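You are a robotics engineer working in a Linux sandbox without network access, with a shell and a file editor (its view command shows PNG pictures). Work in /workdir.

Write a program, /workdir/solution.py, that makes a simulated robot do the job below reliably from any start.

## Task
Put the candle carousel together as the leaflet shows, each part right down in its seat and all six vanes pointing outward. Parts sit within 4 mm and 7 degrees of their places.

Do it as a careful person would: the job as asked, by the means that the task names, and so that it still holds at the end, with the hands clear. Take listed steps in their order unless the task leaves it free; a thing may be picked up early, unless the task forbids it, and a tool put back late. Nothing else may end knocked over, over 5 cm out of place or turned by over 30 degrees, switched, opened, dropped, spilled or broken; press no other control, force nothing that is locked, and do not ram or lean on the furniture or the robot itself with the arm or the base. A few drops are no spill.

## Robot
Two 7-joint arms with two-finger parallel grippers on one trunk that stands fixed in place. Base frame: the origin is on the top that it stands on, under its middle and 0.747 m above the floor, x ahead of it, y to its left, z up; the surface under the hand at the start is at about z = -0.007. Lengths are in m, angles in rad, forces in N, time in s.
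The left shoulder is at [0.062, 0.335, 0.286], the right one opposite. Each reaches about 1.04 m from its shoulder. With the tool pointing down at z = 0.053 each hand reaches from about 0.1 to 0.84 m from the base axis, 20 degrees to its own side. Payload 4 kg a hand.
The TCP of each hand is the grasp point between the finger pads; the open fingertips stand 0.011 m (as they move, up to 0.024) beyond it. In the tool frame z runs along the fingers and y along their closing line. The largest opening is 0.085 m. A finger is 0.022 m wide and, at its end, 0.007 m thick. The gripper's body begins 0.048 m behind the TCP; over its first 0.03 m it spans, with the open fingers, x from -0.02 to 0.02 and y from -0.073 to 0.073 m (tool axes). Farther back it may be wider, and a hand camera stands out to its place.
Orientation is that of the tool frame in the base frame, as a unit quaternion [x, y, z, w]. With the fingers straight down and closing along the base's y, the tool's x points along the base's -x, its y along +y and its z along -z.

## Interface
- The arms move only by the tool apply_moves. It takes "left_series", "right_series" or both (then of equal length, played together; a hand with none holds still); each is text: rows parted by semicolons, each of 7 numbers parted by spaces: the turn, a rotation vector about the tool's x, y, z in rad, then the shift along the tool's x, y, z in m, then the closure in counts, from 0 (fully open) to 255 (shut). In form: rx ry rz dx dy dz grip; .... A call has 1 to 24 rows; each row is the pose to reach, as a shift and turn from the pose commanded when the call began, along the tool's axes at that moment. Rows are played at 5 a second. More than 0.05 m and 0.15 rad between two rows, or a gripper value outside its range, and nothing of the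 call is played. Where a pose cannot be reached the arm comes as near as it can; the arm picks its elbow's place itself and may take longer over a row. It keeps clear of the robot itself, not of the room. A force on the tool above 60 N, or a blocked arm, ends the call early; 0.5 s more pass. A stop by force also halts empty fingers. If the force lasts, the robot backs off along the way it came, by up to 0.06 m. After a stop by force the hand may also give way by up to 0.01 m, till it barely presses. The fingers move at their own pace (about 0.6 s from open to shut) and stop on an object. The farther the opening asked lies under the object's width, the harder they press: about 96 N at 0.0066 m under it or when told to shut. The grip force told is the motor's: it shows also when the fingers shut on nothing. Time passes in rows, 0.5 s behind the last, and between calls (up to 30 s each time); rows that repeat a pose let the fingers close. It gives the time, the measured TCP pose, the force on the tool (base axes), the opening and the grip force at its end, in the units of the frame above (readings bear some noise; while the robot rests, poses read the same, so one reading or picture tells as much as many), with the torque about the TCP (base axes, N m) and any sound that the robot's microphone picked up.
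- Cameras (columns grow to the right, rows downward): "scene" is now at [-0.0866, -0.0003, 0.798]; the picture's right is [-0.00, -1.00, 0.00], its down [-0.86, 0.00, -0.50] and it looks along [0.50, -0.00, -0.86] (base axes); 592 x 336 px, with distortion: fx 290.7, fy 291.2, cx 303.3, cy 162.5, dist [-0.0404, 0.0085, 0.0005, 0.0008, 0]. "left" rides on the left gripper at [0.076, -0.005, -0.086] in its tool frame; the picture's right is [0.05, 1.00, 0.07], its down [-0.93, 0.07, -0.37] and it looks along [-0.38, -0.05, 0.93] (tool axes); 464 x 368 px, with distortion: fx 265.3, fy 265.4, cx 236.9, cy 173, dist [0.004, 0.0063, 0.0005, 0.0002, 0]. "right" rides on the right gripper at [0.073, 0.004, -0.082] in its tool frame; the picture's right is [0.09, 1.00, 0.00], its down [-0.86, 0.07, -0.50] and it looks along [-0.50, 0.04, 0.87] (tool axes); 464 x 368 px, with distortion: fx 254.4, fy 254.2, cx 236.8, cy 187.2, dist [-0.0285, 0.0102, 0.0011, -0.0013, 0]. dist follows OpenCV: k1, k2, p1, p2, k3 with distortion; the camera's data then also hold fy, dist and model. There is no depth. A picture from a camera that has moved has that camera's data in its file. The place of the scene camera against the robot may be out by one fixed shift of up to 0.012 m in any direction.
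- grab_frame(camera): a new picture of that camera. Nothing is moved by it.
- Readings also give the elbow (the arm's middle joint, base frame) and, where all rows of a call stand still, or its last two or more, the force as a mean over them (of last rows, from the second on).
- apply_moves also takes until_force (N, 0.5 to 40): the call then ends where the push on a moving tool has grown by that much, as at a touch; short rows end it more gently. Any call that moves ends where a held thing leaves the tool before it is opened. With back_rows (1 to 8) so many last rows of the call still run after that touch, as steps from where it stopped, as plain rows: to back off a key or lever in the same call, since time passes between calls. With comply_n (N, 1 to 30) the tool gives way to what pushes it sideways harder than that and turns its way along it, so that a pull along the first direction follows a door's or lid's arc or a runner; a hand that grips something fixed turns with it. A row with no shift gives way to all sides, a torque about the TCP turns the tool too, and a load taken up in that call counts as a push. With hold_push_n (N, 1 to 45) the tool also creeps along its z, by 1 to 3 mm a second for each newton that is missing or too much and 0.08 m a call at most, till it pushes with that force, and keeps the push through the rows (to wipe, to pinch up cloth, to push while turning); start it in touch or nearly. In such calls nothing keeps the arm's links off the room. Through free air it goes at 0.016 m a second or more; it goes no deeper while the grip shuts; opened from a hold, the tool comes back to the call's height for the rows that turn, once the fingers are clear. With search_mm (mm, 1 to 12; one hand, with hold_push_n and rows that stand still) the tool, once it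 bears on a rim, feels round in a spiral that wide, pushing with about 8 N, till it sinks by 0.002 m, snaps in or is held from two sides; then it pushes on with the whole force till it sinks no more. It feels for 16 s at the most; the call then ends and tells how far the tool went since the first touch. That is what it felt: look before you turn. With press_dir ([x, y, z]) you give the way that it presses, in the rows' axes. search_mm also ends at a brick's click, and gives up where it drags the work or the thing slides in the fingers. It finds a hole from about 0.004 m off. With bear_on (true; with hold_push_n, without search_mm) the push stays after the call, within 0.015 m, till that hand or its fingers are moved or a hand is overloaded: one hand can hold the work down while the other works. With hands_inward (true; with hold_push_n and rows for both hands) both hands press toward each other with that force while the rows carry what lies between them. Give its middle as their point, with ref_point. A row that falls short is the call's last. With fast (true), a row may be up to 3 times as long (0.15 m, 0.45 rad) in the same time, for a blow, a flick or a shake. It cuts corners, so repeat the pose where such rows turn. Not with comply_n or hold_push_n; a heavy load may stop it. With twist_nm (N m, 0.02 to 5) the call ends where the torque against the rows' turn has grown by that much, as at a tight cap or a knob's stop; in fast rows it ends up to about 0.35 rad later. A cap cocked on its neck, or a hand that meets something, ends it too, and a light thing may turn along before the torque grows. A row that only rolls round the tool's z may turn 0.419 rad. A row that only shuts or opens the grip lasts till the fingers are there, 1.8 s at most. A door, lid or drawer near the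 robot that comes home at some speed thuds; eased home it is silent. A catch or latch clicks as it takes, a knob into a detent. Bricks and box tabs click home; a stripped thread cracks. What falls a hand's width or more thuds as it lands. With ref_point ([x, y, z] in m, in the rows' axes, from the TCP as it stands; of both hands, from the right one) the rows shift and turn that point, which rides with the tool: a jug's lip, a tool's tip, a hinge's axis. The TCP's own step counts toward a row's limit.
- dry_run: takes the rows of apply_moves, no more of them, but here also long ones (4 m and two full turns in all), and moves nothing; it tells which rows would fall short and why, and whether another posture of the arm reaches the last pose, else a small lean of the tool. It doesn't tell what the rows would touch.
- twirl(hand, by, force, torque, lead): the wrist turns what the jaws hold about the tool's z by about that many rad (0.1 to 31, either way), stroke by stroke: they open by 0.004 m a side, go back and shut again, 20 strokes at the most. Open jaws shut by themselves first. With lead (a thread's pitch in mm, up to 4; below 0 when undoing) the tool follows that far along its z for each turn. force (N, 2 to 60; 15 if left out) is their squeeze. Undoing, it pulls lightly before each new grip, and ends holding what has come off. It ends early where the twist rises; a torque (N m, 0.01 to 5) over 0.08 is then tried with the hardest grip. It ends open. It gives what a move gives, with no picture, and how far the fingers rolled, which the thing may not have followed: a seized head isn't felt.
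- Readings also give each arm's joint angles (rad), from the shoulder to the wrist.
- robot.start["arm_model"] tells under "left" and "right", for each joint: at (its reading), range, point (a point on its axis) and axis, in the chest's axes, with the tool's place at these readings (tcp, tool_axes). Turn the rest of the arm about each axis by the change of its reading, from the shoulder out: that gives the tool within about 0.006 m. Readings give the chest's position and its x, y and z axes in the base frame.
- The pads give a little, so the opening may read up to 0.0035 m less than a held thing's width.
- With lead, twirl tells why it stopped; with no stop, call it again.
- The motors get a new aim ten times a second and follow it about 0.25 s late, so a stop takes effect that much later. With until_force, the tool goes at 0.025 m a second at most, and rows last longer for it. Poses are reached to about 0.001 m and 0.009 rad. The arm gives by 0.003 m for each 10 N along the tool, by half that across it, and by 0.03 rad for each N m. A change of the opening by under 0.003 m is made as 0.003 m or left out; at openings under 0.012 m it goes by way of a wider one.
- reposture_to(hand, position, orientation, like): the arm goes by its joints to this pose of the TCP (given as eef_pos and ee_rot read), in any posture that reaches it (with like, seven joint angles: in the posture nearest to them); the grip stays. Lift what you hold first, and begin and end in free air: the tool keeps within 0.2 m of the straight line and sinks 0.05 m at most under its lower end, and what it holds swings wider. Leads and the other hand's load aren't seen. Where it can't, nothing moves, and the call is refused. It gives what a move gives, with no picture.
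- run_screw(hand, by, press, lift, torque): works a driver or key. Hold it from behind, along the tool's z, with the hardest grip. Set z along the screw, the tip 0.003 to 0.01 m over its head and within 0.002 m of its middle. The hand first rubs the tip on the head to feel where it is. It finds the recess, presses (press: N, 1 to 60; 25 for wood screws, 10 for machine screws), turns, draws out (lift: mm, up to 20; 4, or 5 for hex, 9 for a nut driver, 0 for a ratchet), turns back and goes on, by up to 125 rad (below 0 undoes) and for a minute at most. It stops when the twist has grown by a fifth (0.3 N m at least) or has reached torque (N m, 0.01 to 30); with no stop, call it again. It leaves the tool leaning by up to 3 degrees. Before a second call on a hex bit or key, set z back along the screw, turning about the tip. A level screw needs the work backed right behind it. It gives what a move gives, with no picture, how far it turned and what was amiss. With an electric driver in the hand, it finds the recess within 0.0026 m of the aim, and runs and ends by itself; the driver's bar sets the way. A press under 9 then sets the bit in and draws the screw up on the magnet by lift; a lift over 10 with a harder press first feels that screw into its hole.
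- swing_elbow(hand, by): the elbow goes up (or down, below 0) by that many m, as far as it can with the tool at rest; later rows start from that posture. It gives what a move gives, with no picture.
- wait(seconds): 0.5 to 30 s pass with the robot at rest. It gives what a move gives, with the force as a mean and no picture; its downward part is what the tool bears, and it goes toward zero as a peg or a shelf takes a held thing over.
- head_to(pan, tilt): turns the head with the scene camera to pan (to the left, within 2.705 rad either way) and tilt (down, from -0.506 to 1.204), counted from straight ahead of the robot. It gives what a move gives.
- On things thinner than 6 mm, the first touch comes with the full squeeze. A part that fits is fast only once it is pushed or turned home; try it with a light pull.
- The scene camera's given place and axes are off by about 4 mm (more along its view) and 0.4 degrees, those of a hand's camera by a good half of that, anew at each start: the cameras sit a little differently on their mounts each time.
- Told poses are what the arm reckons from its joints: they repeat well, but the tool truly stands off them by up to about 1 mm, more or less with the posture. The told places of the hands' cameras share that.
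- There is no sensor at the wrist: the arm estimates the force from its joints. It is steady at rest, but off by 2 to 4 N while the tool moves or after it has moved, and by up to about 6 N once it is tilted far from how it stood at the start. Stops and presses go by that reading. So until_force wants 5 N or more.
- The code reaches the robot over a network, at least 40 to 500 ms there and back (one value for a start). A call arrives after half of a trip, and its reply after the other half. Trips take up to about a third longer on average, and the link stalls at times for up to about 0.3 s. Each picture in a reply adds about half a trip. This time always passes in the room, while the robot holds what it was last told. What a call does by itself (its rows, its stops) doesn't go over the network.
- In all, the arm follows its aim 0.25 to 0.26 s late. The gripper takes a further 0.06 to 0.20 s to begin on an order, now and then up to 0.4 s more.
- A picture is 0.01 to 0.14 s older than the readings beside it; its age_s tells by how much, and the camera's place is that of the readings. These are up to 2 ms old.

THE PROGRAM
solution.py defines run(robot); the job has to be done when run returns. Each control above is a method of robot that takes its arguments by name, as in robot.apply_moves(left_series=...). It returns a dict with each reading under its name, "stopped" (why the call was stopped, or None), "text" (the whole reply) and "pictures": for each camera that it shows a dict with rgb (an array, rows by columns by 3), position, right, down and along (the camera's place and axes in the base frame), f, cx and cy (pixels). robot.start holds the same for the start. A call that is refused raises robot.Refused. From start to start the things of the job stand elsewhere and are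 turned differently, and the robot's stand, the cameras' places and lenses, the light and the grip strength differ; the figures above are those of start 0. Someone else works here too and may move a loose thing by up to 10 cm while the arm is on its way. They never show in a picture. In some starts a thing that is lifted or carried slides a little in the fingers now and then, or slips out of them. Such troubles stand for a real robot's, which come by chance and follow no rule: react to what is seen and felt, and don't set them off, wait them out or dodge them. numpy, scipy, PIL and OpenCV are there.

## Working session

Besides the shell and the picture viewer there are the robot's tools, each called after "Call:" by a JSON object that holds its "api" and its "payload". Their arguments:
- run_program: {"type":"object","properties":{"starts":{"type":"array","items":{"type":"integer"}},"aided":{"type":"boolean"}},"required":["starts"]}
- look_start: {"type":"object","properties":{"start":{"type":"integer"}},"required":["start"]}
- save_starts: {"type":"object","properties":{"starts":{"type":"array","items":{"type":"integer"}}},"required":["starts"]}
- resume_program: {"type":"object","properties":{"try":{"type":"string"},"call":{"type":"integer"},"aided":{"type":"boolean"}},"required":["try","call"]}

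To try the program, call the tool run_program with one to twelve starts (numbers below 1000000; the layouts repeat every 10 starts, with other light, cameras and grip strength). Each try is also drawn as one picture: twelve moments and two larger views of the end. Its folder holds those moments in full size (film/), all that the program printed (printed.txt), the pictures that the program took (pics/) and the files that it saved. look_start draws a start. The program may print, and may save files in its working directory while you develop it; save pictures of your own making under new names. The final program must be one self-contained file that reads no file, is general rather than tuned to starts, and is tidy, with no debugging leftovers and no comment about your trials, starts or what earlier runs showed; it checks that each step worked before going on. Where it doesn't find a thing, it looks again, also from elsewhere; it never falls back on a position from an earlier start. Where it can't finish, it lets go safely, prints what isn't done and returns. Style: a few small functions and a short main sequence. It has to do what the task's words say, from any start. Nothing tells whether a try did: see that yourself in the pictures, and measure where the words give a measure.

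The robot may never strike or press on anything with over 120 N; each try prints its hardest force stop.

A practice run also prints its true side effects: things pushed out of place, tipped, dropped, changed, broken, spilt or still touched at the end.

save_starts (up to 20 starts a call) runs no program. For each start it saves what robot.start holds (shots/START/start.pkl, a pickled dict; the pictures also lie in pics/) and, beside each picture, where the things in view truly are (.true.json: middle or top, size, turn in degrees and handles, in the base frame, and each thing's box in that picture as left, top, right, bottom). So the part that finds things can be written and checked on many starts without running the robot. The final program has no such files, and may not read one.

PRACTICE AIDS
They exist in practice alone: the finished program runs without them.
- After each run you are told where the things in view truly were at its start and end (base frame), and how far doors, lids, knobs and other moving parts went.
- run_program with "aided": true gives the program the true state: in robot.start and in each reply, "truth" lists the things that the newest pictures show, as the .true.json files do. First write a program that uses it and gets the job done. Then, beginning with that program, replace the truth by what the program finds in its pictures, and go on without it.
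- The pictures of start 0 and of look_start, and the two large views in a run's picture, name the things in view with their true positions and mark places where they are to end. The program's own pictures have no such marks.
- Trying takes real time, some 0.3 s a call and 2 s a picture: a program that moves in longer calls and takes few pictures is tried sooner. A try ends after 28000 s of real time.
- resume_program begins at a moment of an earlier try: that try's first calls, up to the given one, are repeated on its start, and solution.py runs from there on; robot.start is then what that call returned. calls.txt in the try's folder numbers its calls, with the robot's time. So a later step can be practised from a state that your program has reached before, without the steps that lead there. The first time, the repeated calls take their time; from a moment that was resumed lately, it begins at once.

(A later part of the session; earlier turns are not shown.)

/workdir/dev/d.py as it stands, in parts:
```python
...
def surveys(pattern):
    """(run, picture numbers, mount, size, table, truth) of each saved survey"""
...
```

```bash
cd /workdir && cat src/20_models.py src/30_vision.py
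```

```text
# ---------------------------------------------------------------- the parts (mm)

SOCKETS = [(74.8, 0), (-74.8, 0)]
CUPS = [(38.39 * a, 66.49 * b) for a in (1, -1) for b in (1, -1)]
PEGS = [(31.55, 0), (-31.55, 0)]
SLOTS = (np.arange(6) - 2.5) * 53.74


def turned(*pieces):
    return [lathe(*profile) for profile in pieces]


def base_shape():
    solids = [lathe((0, 103.56), (16.1, 103.56), sides=6), lathe((14, 9.6), (19.8, 9.6)),
              lathe((14, 3), (40, 3), (41, 2), sides=12)]
    solids += [lathe((14, 14.57), (30.6, 14.57), x=x, y=y) for x, y in SOCKETS]
    solids += [lathe((14, r), (z, r), x=x, y=y) for x, y in CUPS for z, r in ((31.4, 9.75), (19.1, 16.4))]
    return Shape(solids, [ring(10.42, 30.6, *s) for s in SOCKETS] + [ring(6.9, 31.4, *c) for c in CUPS])


def hub_shape():
    hole = ring(4.15 * 2 ** 0.5, 24.8, x=19.18, sides=4, phase=np.pi / 4)
    return Shape([lathe((0, 32.1), (24.8, 32.1), sides=6, phase=np.pi / 6)],
                 [ring(4.08, 24.8, sides=16)] + [moved(yawed(a), hole) for a in around(6)], [ring(4.08, 0, sides=16)])


def vane_shape():
    blade = np.vstack([box([x], (-w, w), (-1.2, 1.2)) for x, w in ((27.9, 8.5), (88.2, 22.1), (99.7, 16.2))])
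    return Shape([box((-4.8, 30.5), (-4.8, 4.8), (0, 11.3)), box((-3.85, 3.85), (-3.85, 3.85), (-14.7, 2)),
                  moved(pose((0, 0, 5.65), (0.436, 0, 0)), blade)])


PEG_SOLIDS = [lathe((7.5, 2.9), (15.8, 2.9), (17.2, 1.9), x=x, sides=12) for x, _ in PEGS]
SHAPES = {
    "base": base_shape(), "hub": hub_shape(), "vane": vane_shape(), "pegs": Shape(PEG_SOLIDS),
    "turntable": Shape([lathe((0, 48.1), (7.6, 48.1), sides=48)] + PEG_SOLIDS
                       + turned([(6, 7.7), (28.2, 7.7), (33.2, 5.75)], [(28, 5.75), (135, 5.75)],
                                [(133, 3.85), (150.3, 3.85), (152.3, 2.6)])),
    "fir": Shape(turned([(0, 12.4), (13.1, 12.4)], [(12.1, 13.8), (25.8, 7)], [(25.3, 10.9), (39.4, 4.6)],
                        [(38.9, 9.1), (60.1, 0.3)])),
    "snowman": Shape(turned([(0, 12.7), (12.6, 12.7)],
                            [(12.1, 4.1), (15.7, 8.9), (20.7, 11.7), (26.8, 11.7), (31.8, 8.9), (35.4, 4.1)],
                            [(34.3, 4.1), (38.4, 7.7), (41.9, 8.4), (47.5, 6.4)],
                            [(47, 9.3), (48.5, 9.3)], [(47.5, 5.9), (57.3, 5.9)])),
    "candle": Shape(turned([(0, 5.8), (1, 6.4), (62, 6.4), (65, 4), (66.5, 0.5)])),
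    "post": Shape(turned([(0, 9), (0.5, 9.45), (23.5, 9.45), (28, 6.7)], [(27.8, 6.7), (32, 9.3), (37.5, 6.7)],
                         [(37, 6.7), (60, 8.3), (87, 7.9), (99.8, 6.2)], [(99.3, 6.2), (105, 8.9), (113.6, 8.9)],
                         [(113, 3.7), (127, 3.7), (128.4, 2.6)])),
    "beam": Shape([box((-90.2, 90.2), (-12.5, 12.5), (0, 11.1))],
                  [ring(6.3, 11.1)] + [ring(4.12, 11.1, *s, sides=16) for s in SOCKETS]),
    "rack": Shape([box((-15.1, 32.6), (-153.6, 153.6), (0, 7.2))]
                  + [box((-8.6, 8.6), (y - 8.6, y + 8.6), (5, 22.2)) for y in SLOTS]),
    "leaflet": Shape([np.vstack([box((-12, 0), (-210, 210), [0]), box((-160, -148), (-210, 210), [255])])]),
}

# Colour, number, rotational symmetry, the least score of a match, and the directions that can point down at rest.
Kind = collections.namedtuple("Kind", "colour count symmetry least downs")
KINDS = {
    "robot": Kind("white", 0, 1, 0, []),
    "base": Kind("wood", 1, 2, 0.15, [-UP]),
    "leaflet": Kind("white", 1, 1, 0.08, [-UP]),
    "turntable": Kind("pale", 1, 36, 0.25, [-UP, (0.95, 0, 0.3)]),
    "vane": Kind("pale", 6, 1, 0.17, [(0.05, 0, -1), (0.2, 0.41, -0.89), (0.08, -0.42, 0.9), (-0.16, 0.98, -0.07)]),
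    "rack": Kind("wood", 1, 1, 0.15, [-UP]),
    "beam": Kind("wood", 1, 2, 0.25, [-UP, (0, 1, 0)]),
    "hub": Kind("wood", 1, 6, 0.25, [-UP, (1, 0, 0)]),
    "candle": Kind("red", 4, 36, 0.12, [-UP, (1, 0, 0)]),
    "post": Kind("wood", 2, 36, 0.18, [-UP, (1, 0, 0.01)]),
    "fir": Kind("green", 1, 36, 0.05, [-UP, (0.98, 0, 0.17)]),
    "snowman": Kind("white", 1, 36, 0.18, [-UP, (1, 0, 0.06)]),
}


def fingertip(gap):
    """How far the fingertips stand beyond the TCP at this opening."""
    return (24 - 13 * (gap / 0.085) ** 2) * MM


def way_out(T):
    """The direction along the pads in which a hand at this pose leaves: up, or back if it is rolled over."""
    side, along = T[:3, 1], T[:3, 2]
    return unit(UP - side * side[2] - along * side[2] ** 2)


@functools.lru_cache(None)
def hand_shape(gap_mm, camera=False):
    g, tip = gap_mm / 2, fingertip(gap_mm * MM) / MM
    joint = np.array([62 + g / 6, -64 - g / 2])
    finger = [np.vstack([box((-11.5, 11.5), (g, g + 7), (tip - 39, tip)), box((-8, 8), [g + 14], (tip - 39, tip - 5))]),
              np.vstack([box((-19.5, 19.5), (g, g + 15), (tip - 37, tip - 48)), box((-20, 20), (4, 21), [-85])]),
              np.vstack([box((-8, 8), (g + 10, g + 32), [tip - 43]), box((-8, 8), [joint[0] + 4], joint[1] + [-7, 7])])]
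    palm = np.vstack([box((-15, 15), (-24, 24), [-48]), box((-16, 16), (-43, 43), (-75, -100))])
    cameras = [box((60, 108), (-25, 25), (-72, -115)), box((35, 75), (-12, 12), (-100, -140)),
               box((35, 72), (-47, 47), (-138, -168))]
    return Shape([s * [1, side, 1] for s in finger for side in (1, -1)] + cameras * camera
                 + [palm, lathe((-97, 40), (-330, 54), sides=12), box((-60, -25), (-20, 20), (-82, -122))])


def fixtures():
    """The robot's own trunk and arm bases."""
    trunk = Shape([lathe((0, 56), (120, 56)), box((-60, 90), (-38, 38), (90, 190)), box((-120, 15), (-35, 35), (190, 700))])
    stand = Shape([lathe((0, 52), (340, 52))])
    return [Body(trunk, pose(), name="robot")] + [Body(stand, pose((0.06, y, 0)), name="robot") for y in (0.33, -0.33)]
# ---------------------------------------------------------------- measuring by outlines

FAINT = 0.04


def camera_pose(picture):
    axes = np.array([picture["right"], picture["down"], picture["along"]]).T
    return pose(picture["position"], Rotation.from_matrix(axes).as_rotvec())


class View:
    """A picture of the hand's camera. `mount` corrects the camera's stated pose."""

    def __init__(self, picture, mount, hand):
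        self.rgb, self.stated, self.mount, self.hand = picture["rgb"], camera_pose(picture), mount, hand
        self.held = []
        self.focal = np.array([picture["f"], picture.get("fy", picture["f"])])
        self.centre = np.array([picture["cx"], picture["cy"]])
        self.dist = picture.get("dist", np.zeros(5))
        mix = np.float32([[0.3, 0.5, 0.2], [0.6, 0, -0.6], [0.35, -0.7, 0.35]])
        fine = cv2.resize(np.float32(self.rgb) @ mix.T, None, fx=2, fy=2, interpolation=cv2.INTER_CUBIC)
        fine = cv2.GaussianBlur(fine, (0, 0), 1.0)
        gx, gy = (cv2.Sobel(fine, -1, *d, scale=0.25) for d in ((1, 0), (0, 1)))
        light = cv2.GaussianBlur(fine[..., 0], (0, 0), 10) + 40
        self.slopes = np.dstack([(a * b).sum(2) / light ** 2 for a, b in ((gx, gx), (gx, gy), (gy, gy))])

    @property
    def T(self):
        return self.stated @ self.mount

    @property
    def eye(self):
        return self.T[:3, 3]

    def project(self, points):
        q = moved(inv(self.T), points)
        x, y = (np.clip(q[..., k] / np.maximum(q[..., 2], 1e-4), -1.6, 1.6) for k in (0, 1))
        k1, k2, p1, p2 = self.dist[:4]
        r = x * x + y * y
        gain = 1 + k1 * r + k2 * r * r + 2 * (p1 * y + p2 * x)
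        return np.stack([x * gain + p2 * r, y * gain + p1 * r], -1) * self.focal + self.centre

    def shows(self, points, others=()):
        """Which points lie in the picture with nothing in front of them."""
        uv = self.project(points)
        seen = ((uv > 3) & (uv < np.array(self.rgb.shape[1::-1]) - 4)).all(1)
        for body in (self.hand, *self.held, *others):
            bounds = self.project(body.world(body.shape.corners))
            near = seen & ((uv > bounds.min(0)) & (uv < bounds.max(0))).all(1)
            if near.any():
                seen[near] = ~body.hides(points[near], self.eye)
        return seen

    def cover(self, body, grow):
        """The pixels that a body takes up, with a border."""
        mask = np.zeros(self.rgb.shape[:2], np.uint8)
        for corners in map(body.world, body.shape.solids):
            if ((corners - self.eye) @ self.T[:3, 2]).min() > 0:
                cv2.fillConvexPoly(mask, cv2.convexHull(np.int32(self.project(corners).round())), 1)
        return cv2.dilate(mask, None, iterations=grow) > 0

    def outline(self, body, others=()):
        """A body's visible edge points, their normals in the picture and the pixels per metre."""
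        index = body.shape.outline(body.local(self.eye))
        index = index[self.shows(body.world(body.shape.marks[index]), [b for b in others if b is not body])]
        points = body.world(body.shape.marks[index])
        gain = (self.project(points[:, None] + 1e-5 * np.eye(3)) - self.project(points)[:, None]) / 1e-5
        along = np.einsum("nk,nkj->nj", body.shape.along[index] @ body.T[:3, :3].T, gain)
        return points, unit(along[:, ::-1] * [1, -1]), gain

    def contrast(self, uv, normal):
        """Strength of the edges across `normal` (n, 2) at the pixels `uv` (n, m, 2)."""
        xx, xy, yy = cv2.remap(self.slopes, np.float32(uv * 2 + 0.5), None, cv2.INTER_LINEAR).transpose(2, 0, 1)
        a, b = np.float32(normal.T[:, :, None])
        across = np.maximum(a * a * xx + 2 * a * b * xy + b * b * yy, 0)
        return np.maximum(np.sqrt(across) - np.sqrt(np.maximum(xx + yy - across, 0)), 0)

    def edginess(self, uv, normal):
        """For m placings `uv` (m, n, 2) of n outline points, how surely each lies on an edge (n, m)."""
        square = self.contrast(uv.swapaxes(0, 1), normal) ** 2
        return square / (square + FAINT ** 2)

    def nearest_edges(self, uv, normal, reach):
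        """Distance in pixels from each point to the best edge along its normal, and its weight."""
        steps = np.arange(-reach - 0.5, reach + 0.6, 0.5)
        s = self.contrast(uv[:, None] + steps[:, None] * normal[:, None], normal)
        peaks = (s[:, 1:-1] > s[:, :-2]) & (s[:, 1:-1] >= s[:, 2:])
        best = (peaks * s[:, 1:-1] * np.exp(-2 * (steps[1:-1] / reach) ** 2)).argmax(1)
        before, top, after = (s[np.arange(len(s)), best + k] for k in range(3))
        shift = 0.25 * (after - before) / np.maximum(2 * top - before - after, 1e-6)
        return steps[best + 1] + np.clip(shift, -0.5, 0.5), peaks.any(1) * top ** 2 / (top ** 2 + FAINT ** 2)


def nearest(views, body):
    return min(views, key=lambda view: np.linalg.norm(view.eye - body.at))


def fit(body, views, play, others=(), axes=None, reaches=(6, 4, 3, 2, 2), calibrate=False):
    """Moves the body until its outline lies on the edges in the views; gives the share that does.

    `play` tells how far it may be off: three shifts (mm) and three turns (degrees) in the frame
    `axes`. With `calibrate`, its size and the camera's mount are fitted as well.
    """
    axes = pose(body.at) if axes is None else axes
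    spread = 1e-8 + np.r_[np.multiply(play[:3], MM), np.radians(play[3:]),
                          calibrate * np.array([0.05] + [3 * MM] * 3 + [0.006] * 3),
                          [0.3 * MM * (len(views) > 1)] * (3 * len(views))]
    state = np.zeros(len(spread))
    for reach in reaches:
        matrix, pull, support = np.diag(spread ** -2), -state / spread ** 2, [[0]]
        for k, view in enumerate(views):
            points, normal, gain = view.outline(body, others)
            if len(points) < 8:
                continue
            wobble = slice(13 + 3 * k, 16 + 3 * k)
            miss, weight = view.nearest_edges(view.project(points + state[wobble]), normal, reach)
            weight = weight / (1 + (miss / (0.4 * reach)) ** 2) ** 2
            g = np.einsum("nkj,nj->nk", gain, normal)
            J = np.zeros((len(miss), len(spread)))
            J[:, :3], J[:, 3:6] = g @ axes[:3, :3], np.cross(points - axes[:3, 3], g) @ axes[:3, :3]
            J[:, 6], J[:, wobble] = ((points - body.at) * g).sum(1), g
            J[:, 7:10], J[:, 10:13] = -g @ view.T[:3, :3], np.cross(g, points - view.eye) @ view.T[:3, :3]
            matrix, pull = matrix + J.T @ (J * weight[:, None]), pull + J.T @ (weight * miss)
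            support.append(weight)
        step = np.linalg.solve(matrix, pull)
        state += step
        body.T = axes @ pose(step[:3], step[3:6]) @ inv(axes) @ body.T
        if calibrate:
            body.size *= 1 + step[6]
            views[0].mount[:] = views[0].mount @ pose(step[7:10], step[10:13])
    return np.concatenate(support).mean()


def planar(axes, steps):
    """Motions in the plane of `axes`, from rows of two shifts (mm) and a turn (degrees)."""
    motions = np.tile(np.eye(4), (len(steps), 1, 1))
    motions[:, :3, :3] = Rotation.from_rotvec(np.radians(steps) * UP).as_matrix()
    motions[:, :2, 3] = steps[:, :2] * MM
    return axes @ motions @ inv(axes)


def nudged(body, view, others, stride=1):
    """The body at the best of all poses nearby on the same level."""
    points, normal, _ = (a[::1 + len(a) // 150] for a in view.outline(body, others))
    if not len(points):
        return body.posed(body.T)
    motions = planar(pose(body.at), box(range(-10, 11), range(-10, 11), range(-12, 13)) * [stride, stride, 1])
    return body.posed(motions[view.edginess(view.project(moved(motions, points)), normal).sum(0).argmax()] @ body.T)


def spun(body, view, others):
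    """The pose of the turntable or the hub, turned to where the view shows its pegs or its holes."""
    shape = SHAPES["pegs"] if body.name == "turntable" else body.shape

    def edges(turn):
        trial = body.posed(body.T @ yawed(turn))
        points, normal, _ = view.outline(Body(shape, trial.T, body.size), others + [trial])
        return view.edginess(view.project(points)[None], normal) if len(points) else np.zeros(0)

    def score(turn):
        found = edges(turn)
        return found.sum() / (len(found) + 8) - min(0.23 * abs(turn), 0.08)

    return body.T @ yawed(max(np.radians(range(-90, 90)), key=score) if len(edges(0)) > 15 else 0)


def evidence(body, views, others):
    """By how much more of the body's outline lies on edges in the views than chance would have it."""
    outlines = [(view, *view.outline(body, others)) for view in views]
    return sum((view.nearest_edges(view.project(points), normal, 2)[1] - 0.2).sum()
               for view, points, normal, _ in outlines if len(points))


class Tracker:
    """Follows a part that may slide between the pads, from the view in which it was gripped."""

    def __init__(self, part, view, others):
        self.T, self.hand = part.T, view.hand.T
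        self.farthest = int(((part.world(part.shape.corners) - view.hand.at) @ way_out(self.hand)).max() / MM) + 24
        self.points, self.normal, _ = (a[::1 + len(a) // 200] for a in view.outline(part))
        if len(self.points):
            miss, weight = view.nearest_edges(view.project(self.points), self.normal, 3)
            seen = view.shows(self.points, others)
            self.miss, self.weight = (miss * seen)[:, None] * self.normal, np.where(seen, weight, 0.6)

    def locate(self, view):
        carry, side = view.hand.T @ inv(self.hand), view.hand.T[:3, 1]
        if len(self.points) < 20:
            return carry @ self.T
        axes, down = view.hand.T @ pose(UP * 0.012), -way_out(view.hand.T)
        axes[:3, :3] = np.c_[np.cross(down, side), down, side]

        def scores(steps):
            edges = view.edginess(view.project(moved(planar(axes, steps) @ carry, self.points)) + self.miss, self.normal)
            return self.weight @ edges / (self.weight @ self.weight + 1) - abs(steps) @ [0.01, 0.003, 0.01]

        slide = np.zeros(3)
        for steps in (box(range(-8, 9), range(-2, self.farthest), range(-20, 21)), box(*[np.linspace(-1, 1, 11)] * 3)):
            slide = slide + steps[np.concatenate([scores(slide + some) for some in np.array_split(steps, 8)]).argmax()]
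        if scores(slide[None])[0] < scores(box((-0.4, 0, 0.4), (-0.4, 0, 0.4), [0])).max() + 0.03:
            slide = np.zeros(3)
        dev_track(slide, scores(np.array([0 * slide, slide])))  # dev
        return planar(axes, slide[None])[0] @ carry @ self.T
```

```bash
cd /workdir && cat src/10_geom.py src/60_plan.py; cat dev/d.py; cat dev/exp1.py dev/mkexp.py
```

```text
"""Assembles the candle carousel with the right hand, guided by that hand's camera.

Every part has a solid model. Parts are found by colour and shape, measured by fitting the
model's outline to the pictures, and seated by a guarded push whose depth is checked.
"""
import collections
import contextlib
import functools
import itertools

import cv2
import numpy as np
from scipy import ndimage
from scipy.spatial import ConvexHull
from scipy.spatial.transform import Rotation

MM = 0.001
UP = np.array([0.0, 0.0, 1.0])


class Trouble(Exception):
    """A step did not work."""


def check(ok, complaint):
    if not ok:
        raise Trouble(complaint)


# ---------------------------------------------------------------- geometry

def unit(v):
    return v / (np.linalg.norm(v, axis=-1, keepdims=True) + 1e-12)


def pose(at=(0, 0, 0), turn=(0, 0, 0)):
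    T = np.eye(4)
    T[:3, :3], T[:3, 3] = cv2.Rodrigues(np.array(turn, float))[0], at
    return T


def yawed(angle, at=(0, 0, 0)):
    return pose(at, (0, 0, angle))


def placings(places, turns):
    """A stack of poses: every turn about the vertical at every place."""
    poses = np.repeat([yawed(a) for a in turns], len(places), 0)
    poses[:, :3, 3] = np.tile(places, (len(turns), 1))
    return poses


def inv(T):
    return np.linalg.inv(T)


def moved(T, points):
    """Points as carried by one pose, or by each of a stack of poses."""
    if T.ndim == 3:
        return points @ T[:, :3, :3].transpose(0, 2, 1) + T[:, None, :3, 3]
    return points @ T[:3, :3].T + T[:3, 3]


def raised(T, height):
    return pose(UP * height) @ T


def apart(one, other):
    """Roughly how far two poses differ, with a radian counting as 0.1 m."""
    return abs((one - other) * [0.1, 0.1, 0.1, 1]).max()


def turn_of(T):
    return Rotation.from_matrix(T[:3, :3]).as_rotvec()


def yaw_of(T):
    return np.arctan2(T[1, 0], T[0, 0])


def unspun(T, like):
    """The pose, turned about its own z to face as another does."""
    return T @ yawed(yaw_of(inv(T) @ like))


def aligning(a, b):
    """The shortest turn that takes direction a to direction b."""
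    axis = np.cross(a, b)
    return pose(turn=unit(axis) * np.arctan2(np.linalg.norm(axis), np.dot(a, b)))


def around(count):
    return np.arange(count) * 2 * np.pi / count


def spins(count):
    return placings([(0, 0, 0)], around(count))


def ring(radius, z, x=0.0, y=0.0, sides=24, phase=0.0):
    a = around(sides) + phase
    return np.c_[x + radius * np.cos(a), y + radius * np.sin(a), np.full(sides, z)]


def lathe(*profile, **where):
    """Corners of a convex body of revolution, from (z, radius) pairs."""
    return np.vstack([ring(r, z, **where) for z, r in profile])


def box(xs, ys, zs):
    return np.array(list(itertools.product(xs, ys, zs)), float)


class Shape:
    """A union of convex solids with hole rims drawn on it; given in mm, kept in m."""

    def __init__(self, solids, rims=(), lower_rims=()):
        self.solids = [np.asarray(s) * MM for s in solids]
        self.corners = np.vstack(self.solids)
        hulls = [ConvexHull(s) for s in self.solids]
        planes = [np.unique(h.equations.round(7), axis=0) for h in hulls]
        self.planes = np.vstack(planes)
        self.firsts = np.cumsum([0] + [len(p) for p in planes[:-1]])
        edges = [(*np.delete(h.points[h.simplices[i]], k, 0), h.equations[i, :3], h.equations[j, :3])
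                 for h in hulls for (i, k), j in np.ndenumerate(h.neighbors)
                 if i < j and h.equations[i, :3] @ h.equations[j, :3] < 0.9999]
        for loops, face in ((rims, UP), (lower_rims, -UP)):
            edges += [(a * MM, b * MM, face, face) for r in loops for a, b in zip(r, np.roll(r, 1, 0))]
        marks = []
        for a, b, one, other in edges:
            count = max(1, round(np.linalg.norm(b - a) / (1.5 * MM)))
            marks += [(a + (b - a) * (k + 0.5) / count, unit(b - a), one, other) for k in range(count)]
        self.marks, self.along, self.one, self.other = np.array(marks).transpose(1, 0, 2)
        bend = (self.one * self.other).sum(1)
        self.sharp = (bend < 0.5) | (bend > 0.99999)

    @functools.lru_cache(None)
    def cloud(self, near, far):
        """Points spread over the layer between two distances from the surface."""
        points = np.random.default_rng(0).uniform(self.corners.min(0) - far, self.corners.max(0) + far, (8000, 3))
        distance = self.distance(points)
        return points[(near < distance) & (distance < far)][:600]

    @functools.lru_cache(None)
    def skin(self, spacing):
        """Points all over the surface."""
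        points = []
        for a, b, c in (solid[face] for solid in self.solids for face in ConvexHull(solid).simplices):
            n = 1 + int(np.linalg.norm([b - a, c - b, a - c], axis=1).max() / spacing)
            points += [a + (i * (b - a) + j * (c - a)) / n for i in range(n + 1) for j in range(n + 1 - i)]
        apart = np.unique(np.round(np.array(points) / spacing), axis=0, return_index=True)[1]
        return np.vstack([self.corners, np.array(points)[apart]])

    def distance(self, points):
        """A lower bound of each point's distance from the shape, negative inside."""
        d = points @ self.planes[:, :3].T + self.planes[:, 3]
        return np.maximum.reduceat(d, self.firsts, axis=1).min(1)

    def hides(self, points, eye):
        """Whether the shape lies between each point and the eye."""
        at_point = points @ self.planes[:, :3].T + self.planes[:, 3] + 0.1 * MM
        slope = self.planes[:, :3] @ eye + self.planes[:, 3] - at_point + 1e-12
        cut = -at_point / slope
        enter = np.maximum.reduceat(np.where(slope < 0, cut, 0), self.firsts, axis=1)
        leave = np.minimum.reduceat(np.where(slope > 0, cut, 1), self.firsts, axis=1)
        return (np.maximum(enter, 0) < np.minimum(leave, 1)).any(1)

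    def outline(self, eye):
        """Indices of the marks that show as edges from the eye."""
        sight = eye - self.marks
        one, other = (self.one * sight).sum(1) > 0, (self.other * sight).sum(1) > 0
        picked = np.flatnonzero((one != other) | (one & self.sharp))
        return picked[~self.hides(self.marks[picked], eye)]


class Body:
    """A shape of some size at a pose in the base frame."""

    def __init__(self, shape, T, size=1.0, name=""):
        self.shape, self.T, self.size, self.name = shape, T, size, name

    @property
    def at(self):
        return self.T[:3, 3]

    @property
    def top(self):
        return self.world(self.shape.corners)[:, 2].max()

    @property
    def middle(self):
        return self.world(self.shape.cloud(-1, 0).mean(0))

    def posed(self, T):
        return Body(self.shape, T, self.size, self.name)

    def local(self, points):
        return (points - self.at) @ self.T[:3, :3] / self.size

    def world(self, points):
        return moved(self.T, points * self.size)

    def distance(self, points):
        return self.shape.distance(self.local(points)) * self.size

    def hides(self, points, eye):
        return self.shape.hides(self.local(points), self.local(eye))


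# ---------------------------------------------------------------- choosing a grasp

# Where the pads take each part (mm), its width there, how far the fingertips reach past that point, how far
# they open to let go, and how the hand is turned about the part's z and then about its x (degrees).
Hold = collections.namedtuple("Hold", "point width reach slack yaw roll", defaults=(8, 0, 0))


def sideways(z, width, reach, slack):
    return [Hold((0, 0, z), width, reach, slack, yaw, 90) for yaw in (90, -90)]


HOLDS = {
    "turntable": [Hold((0, 0, 112), 11.5, 16, 28), Hold((0, 0, 60), 11.5, 14, 28), *sideways(75, 11.5, 4, 28)],
    "fir": [Hold((0, 0, 12), 26.5, 6), Hold((0, 0, 12), 26.5, 3.5), *sideways(17, 26.5, 8, 8)],
    "snowman": [Hold((0, 0, 12), 24.6, 6), Hold((0, 0, 12), 24.6, 3.5), *sideways(17, 24.6, 8, 8)],
    "candle": [Hold((0, 0, 42), 12.8, 16, 16), *sideways(44, 12.8, 4, 16)],
    "post": [Hold((0, 0, 90), 17, 18, 16), *sideways(72, 16, 6, 16)],
    "beam": [Hold((x, 0, 5.5), 25, 3.5, 20) for x in (0, -30, 30, -55, 55)],
    "hub": [Hold((0, 0, 14), 55.6, 9, 28, 90)],
    "vane": [Hold((x, 0, 5.6), width, 3.6, 8, yaw, roll) for yaw in (0, 180)
             for x, width, roll in ((13, 9.6, 0), (24, 11.3, 90), (24, 11.3, -90))],
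}
# Holds that are good for carrying a part but not for seating it.
ROUGH_HOLDS = {
    "beam": [Hold((0, 0, 5.5), 11.1, -3, roll=roll) for roll in (90, -90)],
    "hub": [Hold((0, 0, 12.4), width, 5, yaw=yaw, roll=roll) for roll in (0, 180) for width, yaw in ((64.2, 0), (55.6, 90))],
    "vane": [Hold((0, 0, -7), 7.7, 5, yaw=yaw, roll=180) for yaw in (90, -90)]
    + [Hold((16, 0, 5.6), 12.4, 3.6, roll=roll) for roll in np.degrees(around(16))]
    + [Hold((62, 0, 5.6), 2.4, 0, 12, roll=115)],
}
# What may point down when a part is let go, so that it settles the right way up or at least on its side.
LAYINGS = {
    "beam": [-UP, (0, 0.7, -0.7), (0, 0.8, -0.6)],
    "hub": [-UP, (0.4, 0, -0.9), (0.7, 0, -0.7)],
    "vane": [(0.1, 0.35, -0.93), (0.05, 0.65, -0.76), (-0.1, 1, 0), (0, 1, 0.15), (0.1, 1, 0.3)],
}
TOO_COSTLY = 40
Plan = collections.namedtuple("Plan", "cost part tool hold goal spin", defaults=[TOO_COSTLY] + [None] * 5)


class Room:
    """A map of the heights around a place, for judging how near the hand comes to things."""

    def __init__(self, centre, bodies, table):
        self.centre, self.tall = centre, [b for b in bodies if b.name in ("robot", "leaflet")]
        tops = [np.full((800, 800), table + 2.2 * MM, np.float32)]
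        solids = [b.world(s) for b in bodies for s in b.shape.solids if b not in self.tall]
        for corners in sorted(solids, key=lambda c: c[:, 2].max()):
            cv2.fillConvexPoly(tops[0], cv2.convexHull(self.cells(corners)), corners[:, 2].max())
        for grow in (2, 2, 4, 6, 10):
            tops.append(cv2.dilate(tops[-1], cv2.getStructuringElement(cv2.MORPH_ELLIPSE, (2 * grow + 1,) * 2)))
        self.tops = np.dstack(tops)

    def cells(self, points):
        return np.int32((points[:, :2] - self.centre[:2]) / MM + 400.5)

    def crowding(self, hand, T, forearm):
        points, few = (np.vstack([moved(T, hand.skin(spacing)), forearm]) for spacing in (6 * MM, 0.04))
        (x, y), z = self.cells(points).clip(0, 799).T, points[:, 2]
        headroom = np.minimum(0.2 * (z - z.min()) - 1.5 * MM, 8 * MM)
        gaps = np.array([body.distance(few).min() for body in self.tall])
        return (((z - headroom)[:, None] < self.tops[y, x]).any(0) @ [50, 3, 1.5, 0.8, 0.3, 0.1]
                + sum(8 * np.maximum(1 - gaps / 0.05, 0) ** 2 + 50 * (gaps < 0)))

    def costs(self, gap_mm, poses, failed):
        """For each tool pose, how awkward it is to come down to it; poses like the failed ones cost more."""
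        tilt = np.arccos(-poses[:, 2, 2].clip(-1, 1))
        cost = tilt + 2 * np.clip(tilt - 0.8, 0, 0.5)
        cost += strain(poses) + 0.2 * (strain(raised(poses, 0.06)) + strain(within_reach(raised(poses, 0.18))))
        for T in failed:
            cost += 5 * np.exp(-(((poses - T) * [1, 1, 1, 20]) ** 2).sum((1, 2)))
        hand, forearms = hand_shape(round(gap_mm), camera=True), forearm_points(poses)
        for k in np.flatnonzero(cost < TOO_COSTLY):
            cost[k] += self.crowding(hand, poses[k], forearms[k])
        return cost


def grasps_on(part, holds):
    """Tool poses in the part's frame that hold it; earlier holds cost less."""
    for pitch, (rank, hold) in itertools.product(sorted(np.radians(range(-60, 61, 10)), key=abs), enumerate(holds)):
        floor = hold.width / 2 if hold.roll % 180 else abs(hold.point[2])
        lift = max(0, hold.reach * np.cos(pitch) + 11.5 * abs(np.sin(pitch)) + 2 - floor)
        tool = (pose(np.multiply(hold.point, MM * part.size), np.radians((hold.roll, 0, 0)))
                @ yawed(np.radians(180 + hold.yaw), UP * lift * MM) @ FINGERS_DOWN @ pose(turn=(0, pitch, 0))
                @ pose(UP * (hold.reach * MM - fingertip(hold.width * MM))))
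        if min(Body(hand_shape(round(hold.width + 3), camera=True), tool).distance(part.shape.marks[::5] * part.size)) > 0:
            yield min(1.5 * rank, 4), tool, hold


def best_plan(part, holds, goals, bodies, table, failed):
    """The roomiest way to take a part from where it lies to one of the goal poses."""
    turns = spins(KINDS[part.name].symmetry)
    ends, best = np.vstack([goal @ turns for goal in goals]), Plan()
    here, there = Room(part.at, bodies, table), Room(goals[0][:3, 3], bodies, table)
    for cost, tool, hold in grasps_on(part, holds):
        taking = cost + here.costs(hold.width + 16, part.T @ turns @ tool, failed)
        if taking.min() < best.cost:
            total = taking.min() + there.costs(hold.width + hold.slack, ends @ tool, failed) + 8 * (1 - ends[:, 2, 2])
            first, (goal, last) = turns[taking.argmin()], divmod(total.argmin(), len(turns))
            if total.min() < best.cost:
                best = Plan(total.min(), part, first @ tool, hold, goal, turns[last] @ inv(first))
    return best


def layings(part, spot, downs):
    """Poses of a part just over a spot on the table, with one of its directions pointing down."""
    return np.vstack([placings([spot + UP * 2 * MM], around(12)) @ resting(part.name, part.size, down) for down in downs])
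import glob,pickle,time,sys,os
exec(open('dev/shapefit.py').read())
for f in sorted(glob.glob('src/*.py')): exec(compile(open(f).read(),f,'exec'))
NAMES={'carousel base':'base','turntable':'turntable','toy fir':'fir','toy snowman':'snowman','turned post':'post','cross beam':'beam','small candle':'candle','vane hub':'hub','vane':'vane'}
def loadview(f,mount,gap,M):
    pic=list(pickle.load(open(f,'rb'))['pictures'].values())[0]
    v=View(pic,mount,None); v.hand=Body(hand_shape(round(gap/MM)),v.stated@inv(M)); v.name=f; return v
def data(st):
    D=f'runs/006_start{st}/'; M=mountof2(st); mount=np.eye(4); o=pickle.load(open(D+'start.pkl','rb'))
    get=lambda n:[loadview(f,mount,0.085,M) for f in sorted(glob.glob(D+n+'*.pkl'))]
    bodies=[Body(SHAPES[NAMES[t['name']]],yawed(np.radians(t['yaw']),[*t['centre'][:2],t['foot_top_z'][0]]),1.0,NAMES[t['name']]) for t in o['truth'] if t['name'] in NAMES and t['name']!='vane']
    return get,mount,bodies,o['truth']
@functools.lru_cache(None)
def camof(run):
    o=pickle.load(open(glob.glob(f'runs/{run}*/')[0]+'p001.pkl','rb')); return o['camera'] if 'camera' in o else inv(o['T'])@View(o['picture'],np.eye(4),None).stated
def runview(run,n,mount=None):
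    o=pickle.load(open(glob.glob(f'runs/{run}*/')[0]+'p%03d.pkl'%n,'rb'))
    v=View(o['picture'],o['mount'] if mount is None else mount,Body(hand_shape(round(o['gap']/MM)),o['T'])); v.hand.T=v.stated@inv(camof(run)); v.tool=o['T']; v.gap=o['gap']; v.name=str(n); return v
def runfits(run):
    f=open(glob.glob(f'runs/{run}*/')[0]+'fits.pkl','rb'); out=[]
    while 1:
        try: out.append(pickle.load(f))
        except EOFError: return out
def surveys(pattern):
    """(run, picture numbers, mount, size, table, truth) of each saved survey"""
    out=[]
    for d in sorted(glob.glob(f'runs/{pattern}*/')):
        if os.path.exists(d+'surveys.pkl'): out+=pickle.load(open(d+'surveys.pkl','rb')); continue
        P=[pickle.load(open(f,'rb')) for f in sorted(glob.glob(d+'p[0-9]*.pkl'))]; res=[]
        hi=[abs(p['picture']['position'][2]-.48)<.003 for p in P]; k=0
        while k<len(P):
            if all(hi[k:k+7]) and k+7<=len(P):
                truth={(t['name'],*t['centre']):t for p in P[k:k+7] for t in p.get('truth') or []}
                res.append((d[5:-1],list(range(k+1,k+8)),P[-1]['mount'],list(truth.values()))); k+=7
            else: k+=1
        pickle.dump(res,open(d+'surveys.pkl','wb')); out+=res
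    return out
def truebodies(truth):
    s=[t['size'][2] for t in truth if t['name']=='turntable'][0]/.1523
    return s,[Body(SHAPES[NAMES[t['name']]],yawed(np.radians(t['yaw']),[*t['centre'][:2],t['foot_top_z'][0]]),s,NAMES[t['name']]) for t in truth if t['name'] in NAMES and t['name']!='vane']

def run(robot):
    robot.start["pictures"] = robot.grab_frame(camera="right")["pictures"]
    job = Job(robot); arm = job.arm; scene = job.scene; rng = np.random.default_rng(int(robot.start["clock"] * 10))
    views = job.survey((0, 0)); spots = table_spots(views, scene.table)
    base, mount = pickle.loads(KNOWN); arm.mount[:] = mount
    base = Body(SHAPES["base"], *base, "base"); scene.things.append(base); scene.size, scene.table = base.size, base.at[2]; spots[:, 2] = scene.table
    for name in scene.undone()[:-6]:
        i = scene.free_seats(name)[0]; b = Body(SHAPES[name], scene.seat_pose(name, i), scene.size, name); scene.things.append(b); scene.seated[b] = i
    scene.trace_hub(b, nearest(views, b))
    for k in range(6):
        try:
            job.wary = False; job.take_stock((0, 0))
            parts = [b for b in scene.loose() if racked(b) and abs(b.at[2] - scene.table - 0.023) < 0.003]
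            if len(parts) <= KEEP: break
            part = parts[rng.integers(len(parts))]
            plan = job.choose([part], HOLDS["vane"], [scene.seat_pose("vane", 0)])
            job.reach_for(plan); job.grip(plan)
            over = job.above_all(arm.aim); arm.move(over)
            arm.move(pose((base.at - arm.aim[:3, 3]) * [1, 1, 0] * rng.uniform(0, FAR)) @ over @ pose(turn=(0, rng.uniform(-.2, .2), rng.uniform(-.3, .3))))
            arm.jaws(0.085); job.load = None; print("INJECTED")
        except Trouble as t: print("T", t)
    scene.things = [b for b in scene.things if b.name != "vane"]
    try:
        for name in scene.undone() * FINISH: job.mount(name)
    except Trouble as t: print("Stopped", t)
    except Exception: print(traceback.format_exc())
    if not FINISH: job.survey((0, 0))
    job.withdraw()
    print('\n' * 700 + ' ' * 3000)
# usage: mkexp.py RUN keep far finish -> builds solution.py, prints the call to resume from
exec(open('dev/d.py').read())
import re
run=sys.argv[1]; F=runfits(run); b=[f for f in F if f[2]=='base'][-1]; mount=runview(run,b[0]).mount
t=float(re.search(r'== vane ([0-9.]+)',open(f'runs/{run}/printed.txt').read()).group(1))
call=[l.split()[0] for l in open(f'runs/{run}/calls.txt') if l[0].isdigit() and float(l.split()[1])<=t+.06][-1]
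open('dev/known.py','w').write(f"\nKNOWN = pickle.dumps(((np.array({b[3].tolist()}), {b[4]}), np.array({mount.tolist()})))\nKEEP, FAR, FINISH = {', '.join(sys.argv[2:5])}\n")
os.system('python build.py known exp1'); print('call',call)
```

```bash
cd /workdir && ls dev; for r in 040_start210 041_start217; do grep -v '^\s*$' runs/$r/printed.txt | grep -E 'found (vane|rack)|INJ|^T ' | cut -c1-330; done; grep -v '^\s*$' runs/038_start305/printed.txt | head -20; cat dev/dev.py 2>/dev/null | head -50; cat build.py
```

```text
B.sh
C.sh
L.sh
at.py
bias.py
brief.py
cal.pkl
cal1.py
cal2.py
cal3.py
cal4.py
cal5.py
cal6.py
cal7.py
col.py
conv.py
d.py
det.py
drop.py
err.py
exp1.py
findall.py
h1.py
kin.py
known.py
lib0.py
mkexp.py
mont.py
mount1.pkl
mount21.pkl
odd.py
pegs.py
prof.py
qs.py
rack.py
raw.py
rect.py
refus.py
replay.py
rest.py
scene.py
seats.py
shapefit.py
show.py
side.py
slides.py
slips.py
spin.py
stats.py
sub.py
t1.py
tail.py
tr.py
trk.py
trk2.py
tv.py
vanes.py
yaws.py
found vane [ 629. -297.   16.][0.75 0.6 ]3 [ 516. -404.   16.][0.7 0.6]3 [ 479. -440.   16.][0.68 0.58]3 [ 592. -333.   16.][0.75 0.45]3 [ 554. -369.   16.][0.65 0.52]3 [ 666. -261.   16.][0.64 0.52]3
found rack [ 572. -350.   -7.][0.76 0.51]0
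INJECTED
found vane [ 628. -296.   16.][0.77 0.59]3 [ 591. -332.   16.][0.75 0.6 ]3 [ 553. -243.    8.][0.8  0.48]155 [ 517. -404.   16.][0.7 0.6]3 [ 479. -440.   16.][0.69 0.6 ]3 [ 666. -261.   16.][0.7  0.53]3
found rack [ 572. -350.   -7.][0.77 0.51]0
INJECTED
found vane [ 553. -156.    8.][0.8  0.67]27 [ 628. -297.   16.][0.76 0.58]3 [ 591. -332.   16.][0.74 0.6 ]3 [ 516. -404.   16.][0.71 0.58]3 [ 551. -244.    8.][0.76 0.47]155 [ 479. -440.   16.][0.66 0.59]3
found rack [ 572. -350.   -7.][0.78 0.53]0
INJECTED
found vane [ 552. -156.    8.][0.8  0.68]27 [ 629. -297.   16.][0.78 0.58]3 [ 591. -332.   16.][0.75 0.59]3 [ 460. -495.    8.][0.69 0.64]155 [ 517. -404.   16.][0.68 0.59]3 [ 551. -244.    8.][0.76 0.44]155
found rack [ 572. -350.   -7.][0.79 0.55]0
INJECTED
found vane [ 552. -155.    8.][0.77 0.69]27 [ 548. -243.    7.][0.75 0.65]155 [ 460. -495.    7.][0.71 0.66]155 [ 517. -404.   16.][0.68 0.59]3 [ 592. -333.   16.][0.57 0.52]3 [ 572. -272.    9.][0.46 0.3 ]27
found rack [ 573. -350.   -7.][0.78 0.56]0
T the fingers did not get it
found vane [ 552. -156.    8.][0.84 0.71]27 [ 514. -251.    7.][0.82 0.69]155 [ 460. -495.    8.][0.7  0.65]155 [ 516. -405.   16.][0.67 0.6 ]3 [ 591. -334.   16.][0.6  0.47]3 [ 561. -288.    8.][0.5  0.29]27
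found rack [ 572. -351.   -7.][0.79 0.57]0
T the fingers did not get it
found vane [ 584. -343.   17.][0.76 0.53]3 [ 548. -382.   17.][0.78 0.5 ]3 [ 690. -225.   17.][0.7  0.55]3 [ 513. -421.   17.][0.71 0.51]3 [ 654. -264.   17.][0.69 0.53]3 [ 619. -303.   17.][0.67 0.54]3
found rack [ 614. -334.   -7.][0.74 0.46]0
INJECTED
found vane [ 584. -343.   17.][0.77 0.55]3 [ 548. -382.   17.][0.78 0.52]3 [ 690. -225.   17.][0.71 0.58]3 [ 512. -422.   17.][0.75 0.51]3 [ 602. -279.   12.][0.67 0.48]155 [ 619. -304.   17.][0.57 0.54]3
found rack [ 601. -323.   -7.][0.66 0.43]0
INJECTED
found vane [ 584. -342.   17.][0.79 0.56]3 [ 690. -225.   17.][0.72 0.59]3 [ 548. -382.   17.][0.69 0.49]3 [ 602. -280.   12.][0.68 0.46]155 [ 619. -303.   17.][0.57 0.53]3 [ 515. -430.   15.][0.62 0.33]3
found rack [ 601. -322.   -7.][0.63 0.44]0
T the vane is not where it was seen
found vane [ 584. -342.   17.][0.78 0.51]3 [ 690. -225.   17.][0.71 0.57]3 [ 548. -382.   17.][0.67 0.49]3 [ 602. -279.   12.][0.64 0.48]155 [ 619. -303.   17.][0.56 0.56]3 [ 515. -431.   16.][0.62 0.3 ]3
found rack [ 601. -322.   -7.][0.66 0.46]0
INJECTED
found vane [ 583. -344.   17.][0.8  0.54]3 [ 547. -384.   17.][0.78 0.52]3 [ 689. -226.   17.][0.71 0.58]3 [ 600. -284.   11.][0.7  0.46]27 [ 618. -305.   17.][0.54 0.54]3 [ 446. -363.   13.][0.68 0.29]3
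found rack [ 600. -324.   -7.][0.74 0.47]0
INJECTED
found vane [ 514. -405.    9.][0.76 0.57]27 [ 583. -344.   17.][0.77 0.54]3 [ 689. -226.   17.][0.71 0.56]3 [ 601. -283.   10.][0.71 0.46]27 [ 453. -361.   11.][0.71 0.39]3 [ 618. -304.   17.][0.53 0.53]3
found rack [ 600. -324.   -7.][0.72 0.43]0
INJECTED
vane: it slipped out of the fingers
vane: the fingers did not get it
vane: it does not go down into its seat
vane: the vane is not where it was seen
vane: the vane is not where it was seen
vane: the fingers did not get it
vane: the vane is not where it was seen
vane: the fingers did not get it
vane: the fingers did not get it
vane: the vane is not where it was seen
vane: the vane is not where it was seen
vane: the fingers did not get it
vane: the vane is not where it was seen
vane: the fingers did not get it
Stopped: the vane could not be seated. Not in place: vane.
import glob,sys
s="\n\n".join(open(f).read() for f in sorted(glob.glob('src/*.py')))
if sys.argv[1:]==['final']: s="".join(l for l in s.splitlines(True) if not l.rstrip().endswith('# dev'))
else: s+=open('dev/tail.py').read()+"".join(open(f'dev/{n}.py').read() for n in sys.argv[1:])
open('solution.py','w').write(s); compile(s,'solution.py','exec'); print(s.count('\n'),'lines')
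```

```bash
cd /workdir && cat dev/tail.py dev/show.py dev/conv.py; grep -n "def overlay" -A14 dev/shapefit.py dev/lib0.py | head -50; grep -n "def grid" -A10 dev/shapefit.py dev/lib0.py | head -30; export OMP_NUM_THREADS=1 OPENBLAS_NUM_THREADS=1; python -c "
exec(open('dev/d.py').read())
for p in ['038_start305','037_start213','040','041']:
    print(p,[s[1][0] for s in surveys(p)])
"; ls /tmp/*.py | tail -20
```

```text
# dev helpers
import pickle, traceback
DEV = dict(n=0)
np.set_printoptions(precision=2, suppress=True, linewidth=200)
def dev_picture(arm, picture):
    DEV["n"] += 1
    pickle.dump(dict(picture={k: v for k, v in picture.items()}, T=arm.T, gap=arm.gap, truth=DEV.get("truth"), mount=arm.mount.copy(), camera=arm.camera), open("p%03d.pkl" % DEV["n"], "wb"))
def dev_move(arm, options):
    r = arm.reply; e = (arm.T[:3, 3] - arm.aim[:3, 3]) / MM
    print("      mv t=%.0f" % r["clock"], np.round(arm.T[:3, 3] / MM), "e", e.round(1), np.degrees(turn_of(arm.T @ inv(arm.aim))).round(1), "F", r["right_contact_force"], "gap %.1f" % (arm.gap / MM), np.round(r["right_joint angles"], 1), options or "", r["stopped"] or "", r.get("sound", "") or "")
    if r["stopped"] and "until_force" not in options or "search_mm" in options: print("      mv TEXT", [l for l in r["text"].split("\n") if not l.startswith(("left_", "right_", "chest", "head", "clock"))])
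def dev_fit(what, body, before, view, support, like, axes=None):
    R = np.eye(3) if axes is None else axes[:3, :3]
    print("  p%d" % DEV["n"], what, body.name, "q %.2f %.2f" % (support, like), ((body.at - before[:3, 3]) @ R / MM).round(1), (np.degrees(turn_of(body.T @ inv(before))) @ R).round(1))
    pickle.dump((DEV["n"], what, body.name, body.T, body.size, before), open("fits.pkl", "ab"))
def dev_track(slide, scores):
    print("  p%d" % DEV["n"], "in hand", "load", "q %.2f %.2f" % tuple(scores), *(["SLIDE", slide] if slide.any() else []))
def dev_save(what, body):
    pickle.dump((DEV["n"], what, body.name, body.T, body.size, body.T), open("fits.pkl", "ab"))
_run = run
def run(robot):
    class R:
        def __getattr__(self, k): return getattr(robot, k)
        def grab_frame(self, **k):
            r = robot.grab_frame(**k); DEV["truth"] = r.get("truth"); return r
    try: _run(R())
    except Trouble as t: print("GAVE UP", t)
    except Exception: print(traceback.format_exc())
    print('\n' * 700 + ' ' * 3000)
# usage: show.py RUN cols k cropw,croph|0 n n n
exec(open('dev/d.py').read())
run,cols,k,crop=sys.argv[1:5]; F=runfits(run); ims=[]
for n in map(int,sys.argv[5:]):
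    v=runview(run,n); bs={}
    for f in F:
        if f[0]==n: bs[f[2]]=Body(SHAPES[f[2]],f[3],f[4],f[2])
    bs=list(bs.values())
    c=None if crop=='0' else tuple(map(int,crop.split(',')))
    if c and len(c)==4:
        im=overlay(v,bs,float(k)); K=float(k); im=im[int(c[1]*K):int(c[3]*K),int(c[0]*K):int(c[2]*K)]
    else: im=overlay(v,bs,float(k),c if bs else None)
    im=np.ascontiguousarray(im); cv2.putText(im,str(n),(3,16),0,.6,(255,255,0),2); ims.append(im)
grid(ims,int(cols),'v/s.png')
# turns the pictures of a final-build run into the dev pickles
exec(open('dev/d.py').read())
import json
from PIL import Image
run=sys.argv[1]; d=f'runs/{run}/'; files=sorted(glob.glob(d+'pics/*_right.png'))
pics=[dict(json.load(open(f[:-3]+'json')),rgb=np.array(Image.open(f).convert('RGB'))) for f in files]
st=pickle.load(open(f'shots/{run.split("start")[1]}/start.pkl','rb'))
camera=inv(pose(st['right_eef_pos'],Rotation.from_quat(st['right_ee_rot']).as_rotvec()))@camera_pose(st['pictures']['right'])
mount=np.eye(4)
def gap_of(p):
    v=View(p,mount,None); H=v.stated@inv(camera)
    return max((85,28,26,10),key=lambda g:(lambda m:(70-np.minimum(p['rgb'].mean(2)[m],140)).sum())(v.cover(Body(hand_shape(g),H),0)))
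gaps=[gap_of(p) for p in pics]
V=lambda k:View(pics[k],mount,Body(hand_shape(gaps[k]),camera_pose(pics[k])@inv(camera)))
class A:
    k=7
    def look(s): s.k+=1; return V(s.k)
job=Job.__new__(Job); job.arm=A(); job.arm.mount=mount; job.scene=Scene(); job.load=None; job.travel=lambda g:None
views=[V(k) for k in range(1,8)]
job.calibrate(find('base',1.,table_spots(views,-.007),views,fixtures())[0]); b=job.scene.named('base')[0]
pickle.dump((11,'carrier','base',b.T,b.size,b.T),open(d+'fits.pkl','wb'))
for k in range(1,len(pics)): pickle.dump(dict(picture=pics[k],T=camera_pose(pics[k])@inv(camera),gap=gaps[k]*MM,truth=None,mount=mount,camera=camera),open(d+'p%03d.pkl'%k,'wb'))
print(' '.join(f"{k}/{files[k][-13:-10]}:g{gaps[k]}z{pics[k]['position'][2]*100:.0f}" for k in range(95,len(pics)) if abs(pics[k]['position'][2]-.48)>.003))
dev/shapefit.py:49:def overlay(v,bodies,k=3,crop=None):
dev/shapefit.py-50-    im=cv2.resize((255*(v.rgb/255)**.75).astype('u1'),None,fx=k,fy=k,interpolation=cv2.INTER_CUBIC); al=[]
dev/shapefit.py-51-    for b in bodies:
dev/shapefit.py-52-        uv=(v.project(v.outline(b,bodies)[0])+.5)*k-.5; al.append(uv)
dev/shapefit.py-53-        for u in uv.round().astype(int): im[u[1],u[0]]=(0,255,255); im[u[1],u[0]+1]=(0,255,255)
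dev/shapefit.py-54-    if crop:
dev/shapefit.py-55-        c=np.vstack(al[:1]); c=((c.min(0)+c.max(0))/2).astype(int) if len(c) else np.array(im.shape[1::-1])//2; c=np.clip(c,np.array(crop)//2,np.array(im.shape[1::-1])-np.array(crop)//2)
dev/shapefit.py-56-        im=im[c[1]-crop[1]//2:c[1]+crop[1]//2,c[0]-crop[0]//2:c[0]+crop[0]//2]
dev/shapefit.py-57-    return im
dev/shapefit.py-58-def grid(ims,cols,out):
dev/shapefit.py-59-    h=max(i.shape[0] for i in ims); w=max(i.shape[1] for i in ims); im=np.zeros((h*-(-len(ims)//cols),w*cols,3),'u1')
dev/shapefit.py-60-    for k,i in enumerate(ims): im[k//cols*h:k//cols*h+i.shape[0],k%cols*w:k%cols*w+i.shape[1]]=i
dev/shapefit.py-61-    cv2.imwrite(out,im[...,::-1])
dev/shapefit.py-62-FLAT=[.02,.02,0,0,0,.3]; FLATZ=[.02,.02,.02,0,0,.3]
dev/shapefit.py-63-def base(R,h,sr,so,si,sh,cr,co,ci,ch,dr,dh,wr,wh,pr,ph):
dev/shapefit.py:58:def grid(ims,cols,out):
dev/shapefit.py-59-    h=max(i.shape[0] for i in ims); w=max(i.shape[1] for i in ims); im=np.zeros((h*-(-len(ims)//cols),w*cols,3),'u1')
dev/shapefit.py-60-    for k,i in enumerate(ims): im[k//cols*h:k//cols*h+i.shape[0],k%cols*w:k%cols*w+i.shape[1]]=i
dev/shapefit.py-61-    cv2.imwrite(out,im[...,::-1])
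dev/shapefit.py-62-FLAT=[.02,.02,0,0,0,.3]; FLATZ=[.02,.02,.02,0,0,.3]
dev/shapefit.py-63-def base(R,h,sr,so,si,sh,cr,co,ci,ch,dr,dh,wr,wh,pr,ph):
dev/shapefit.py-64-    hexa=lathe((0,R),(h,R),sides=6); S=[hexa]; rims=[]
dev/shapefit.py-65-    for k,a in enumerate(around(6)):
dev/shapefit.py-66-        if k%3==0: w=dict(x=sr*np.cos(a),y=sr*np.sin(a)); S.append(lathe((h-2,so),(sh,so),**w)); rims.append(ring(si,sh,**w))
dev/shapefit.py-67-        else: w=dict(x=cr*np.cos(a),y=cr*np.sin(a)); S+=[lathe((h-2,co),(ch,co),**w),lathe((h-2,dr),(dh,dr),**w)]; rims.append(ring(ci,ch,**w))
dev/shapefit.py-68-    S+=[lathe((h-2,wr),(wh,wr)),lathe((h-2,pr),(ph-1,pr),(ph,pr-1),sides=12)]
038_start305 [1, 124, 133, 163, 172, 180, 189, 198, 207, 216, 225, 234, 243, 252]
037_start213 [1, 117, 142, 149, 158, 165, 174, 183, 190, 200, 207, 217]
040 [1, 8, 19, 30, 41, 52, 61, 70]
041 [1, 8, 19, 30, 39, 50, 61, 72]
/tmp/a.py
/tmp/b.py
/tmp/e.py
/tmp/final_038.py
/tmp/h.py
/tmp/t.py
/tmp/t1.py
/tmp/t2.py
/tmp/t3.py
/tmp/t4.py
/tmp/t5.py
/tmp/t6.py
/tmp/t7.py
/tmp/t8.py
```

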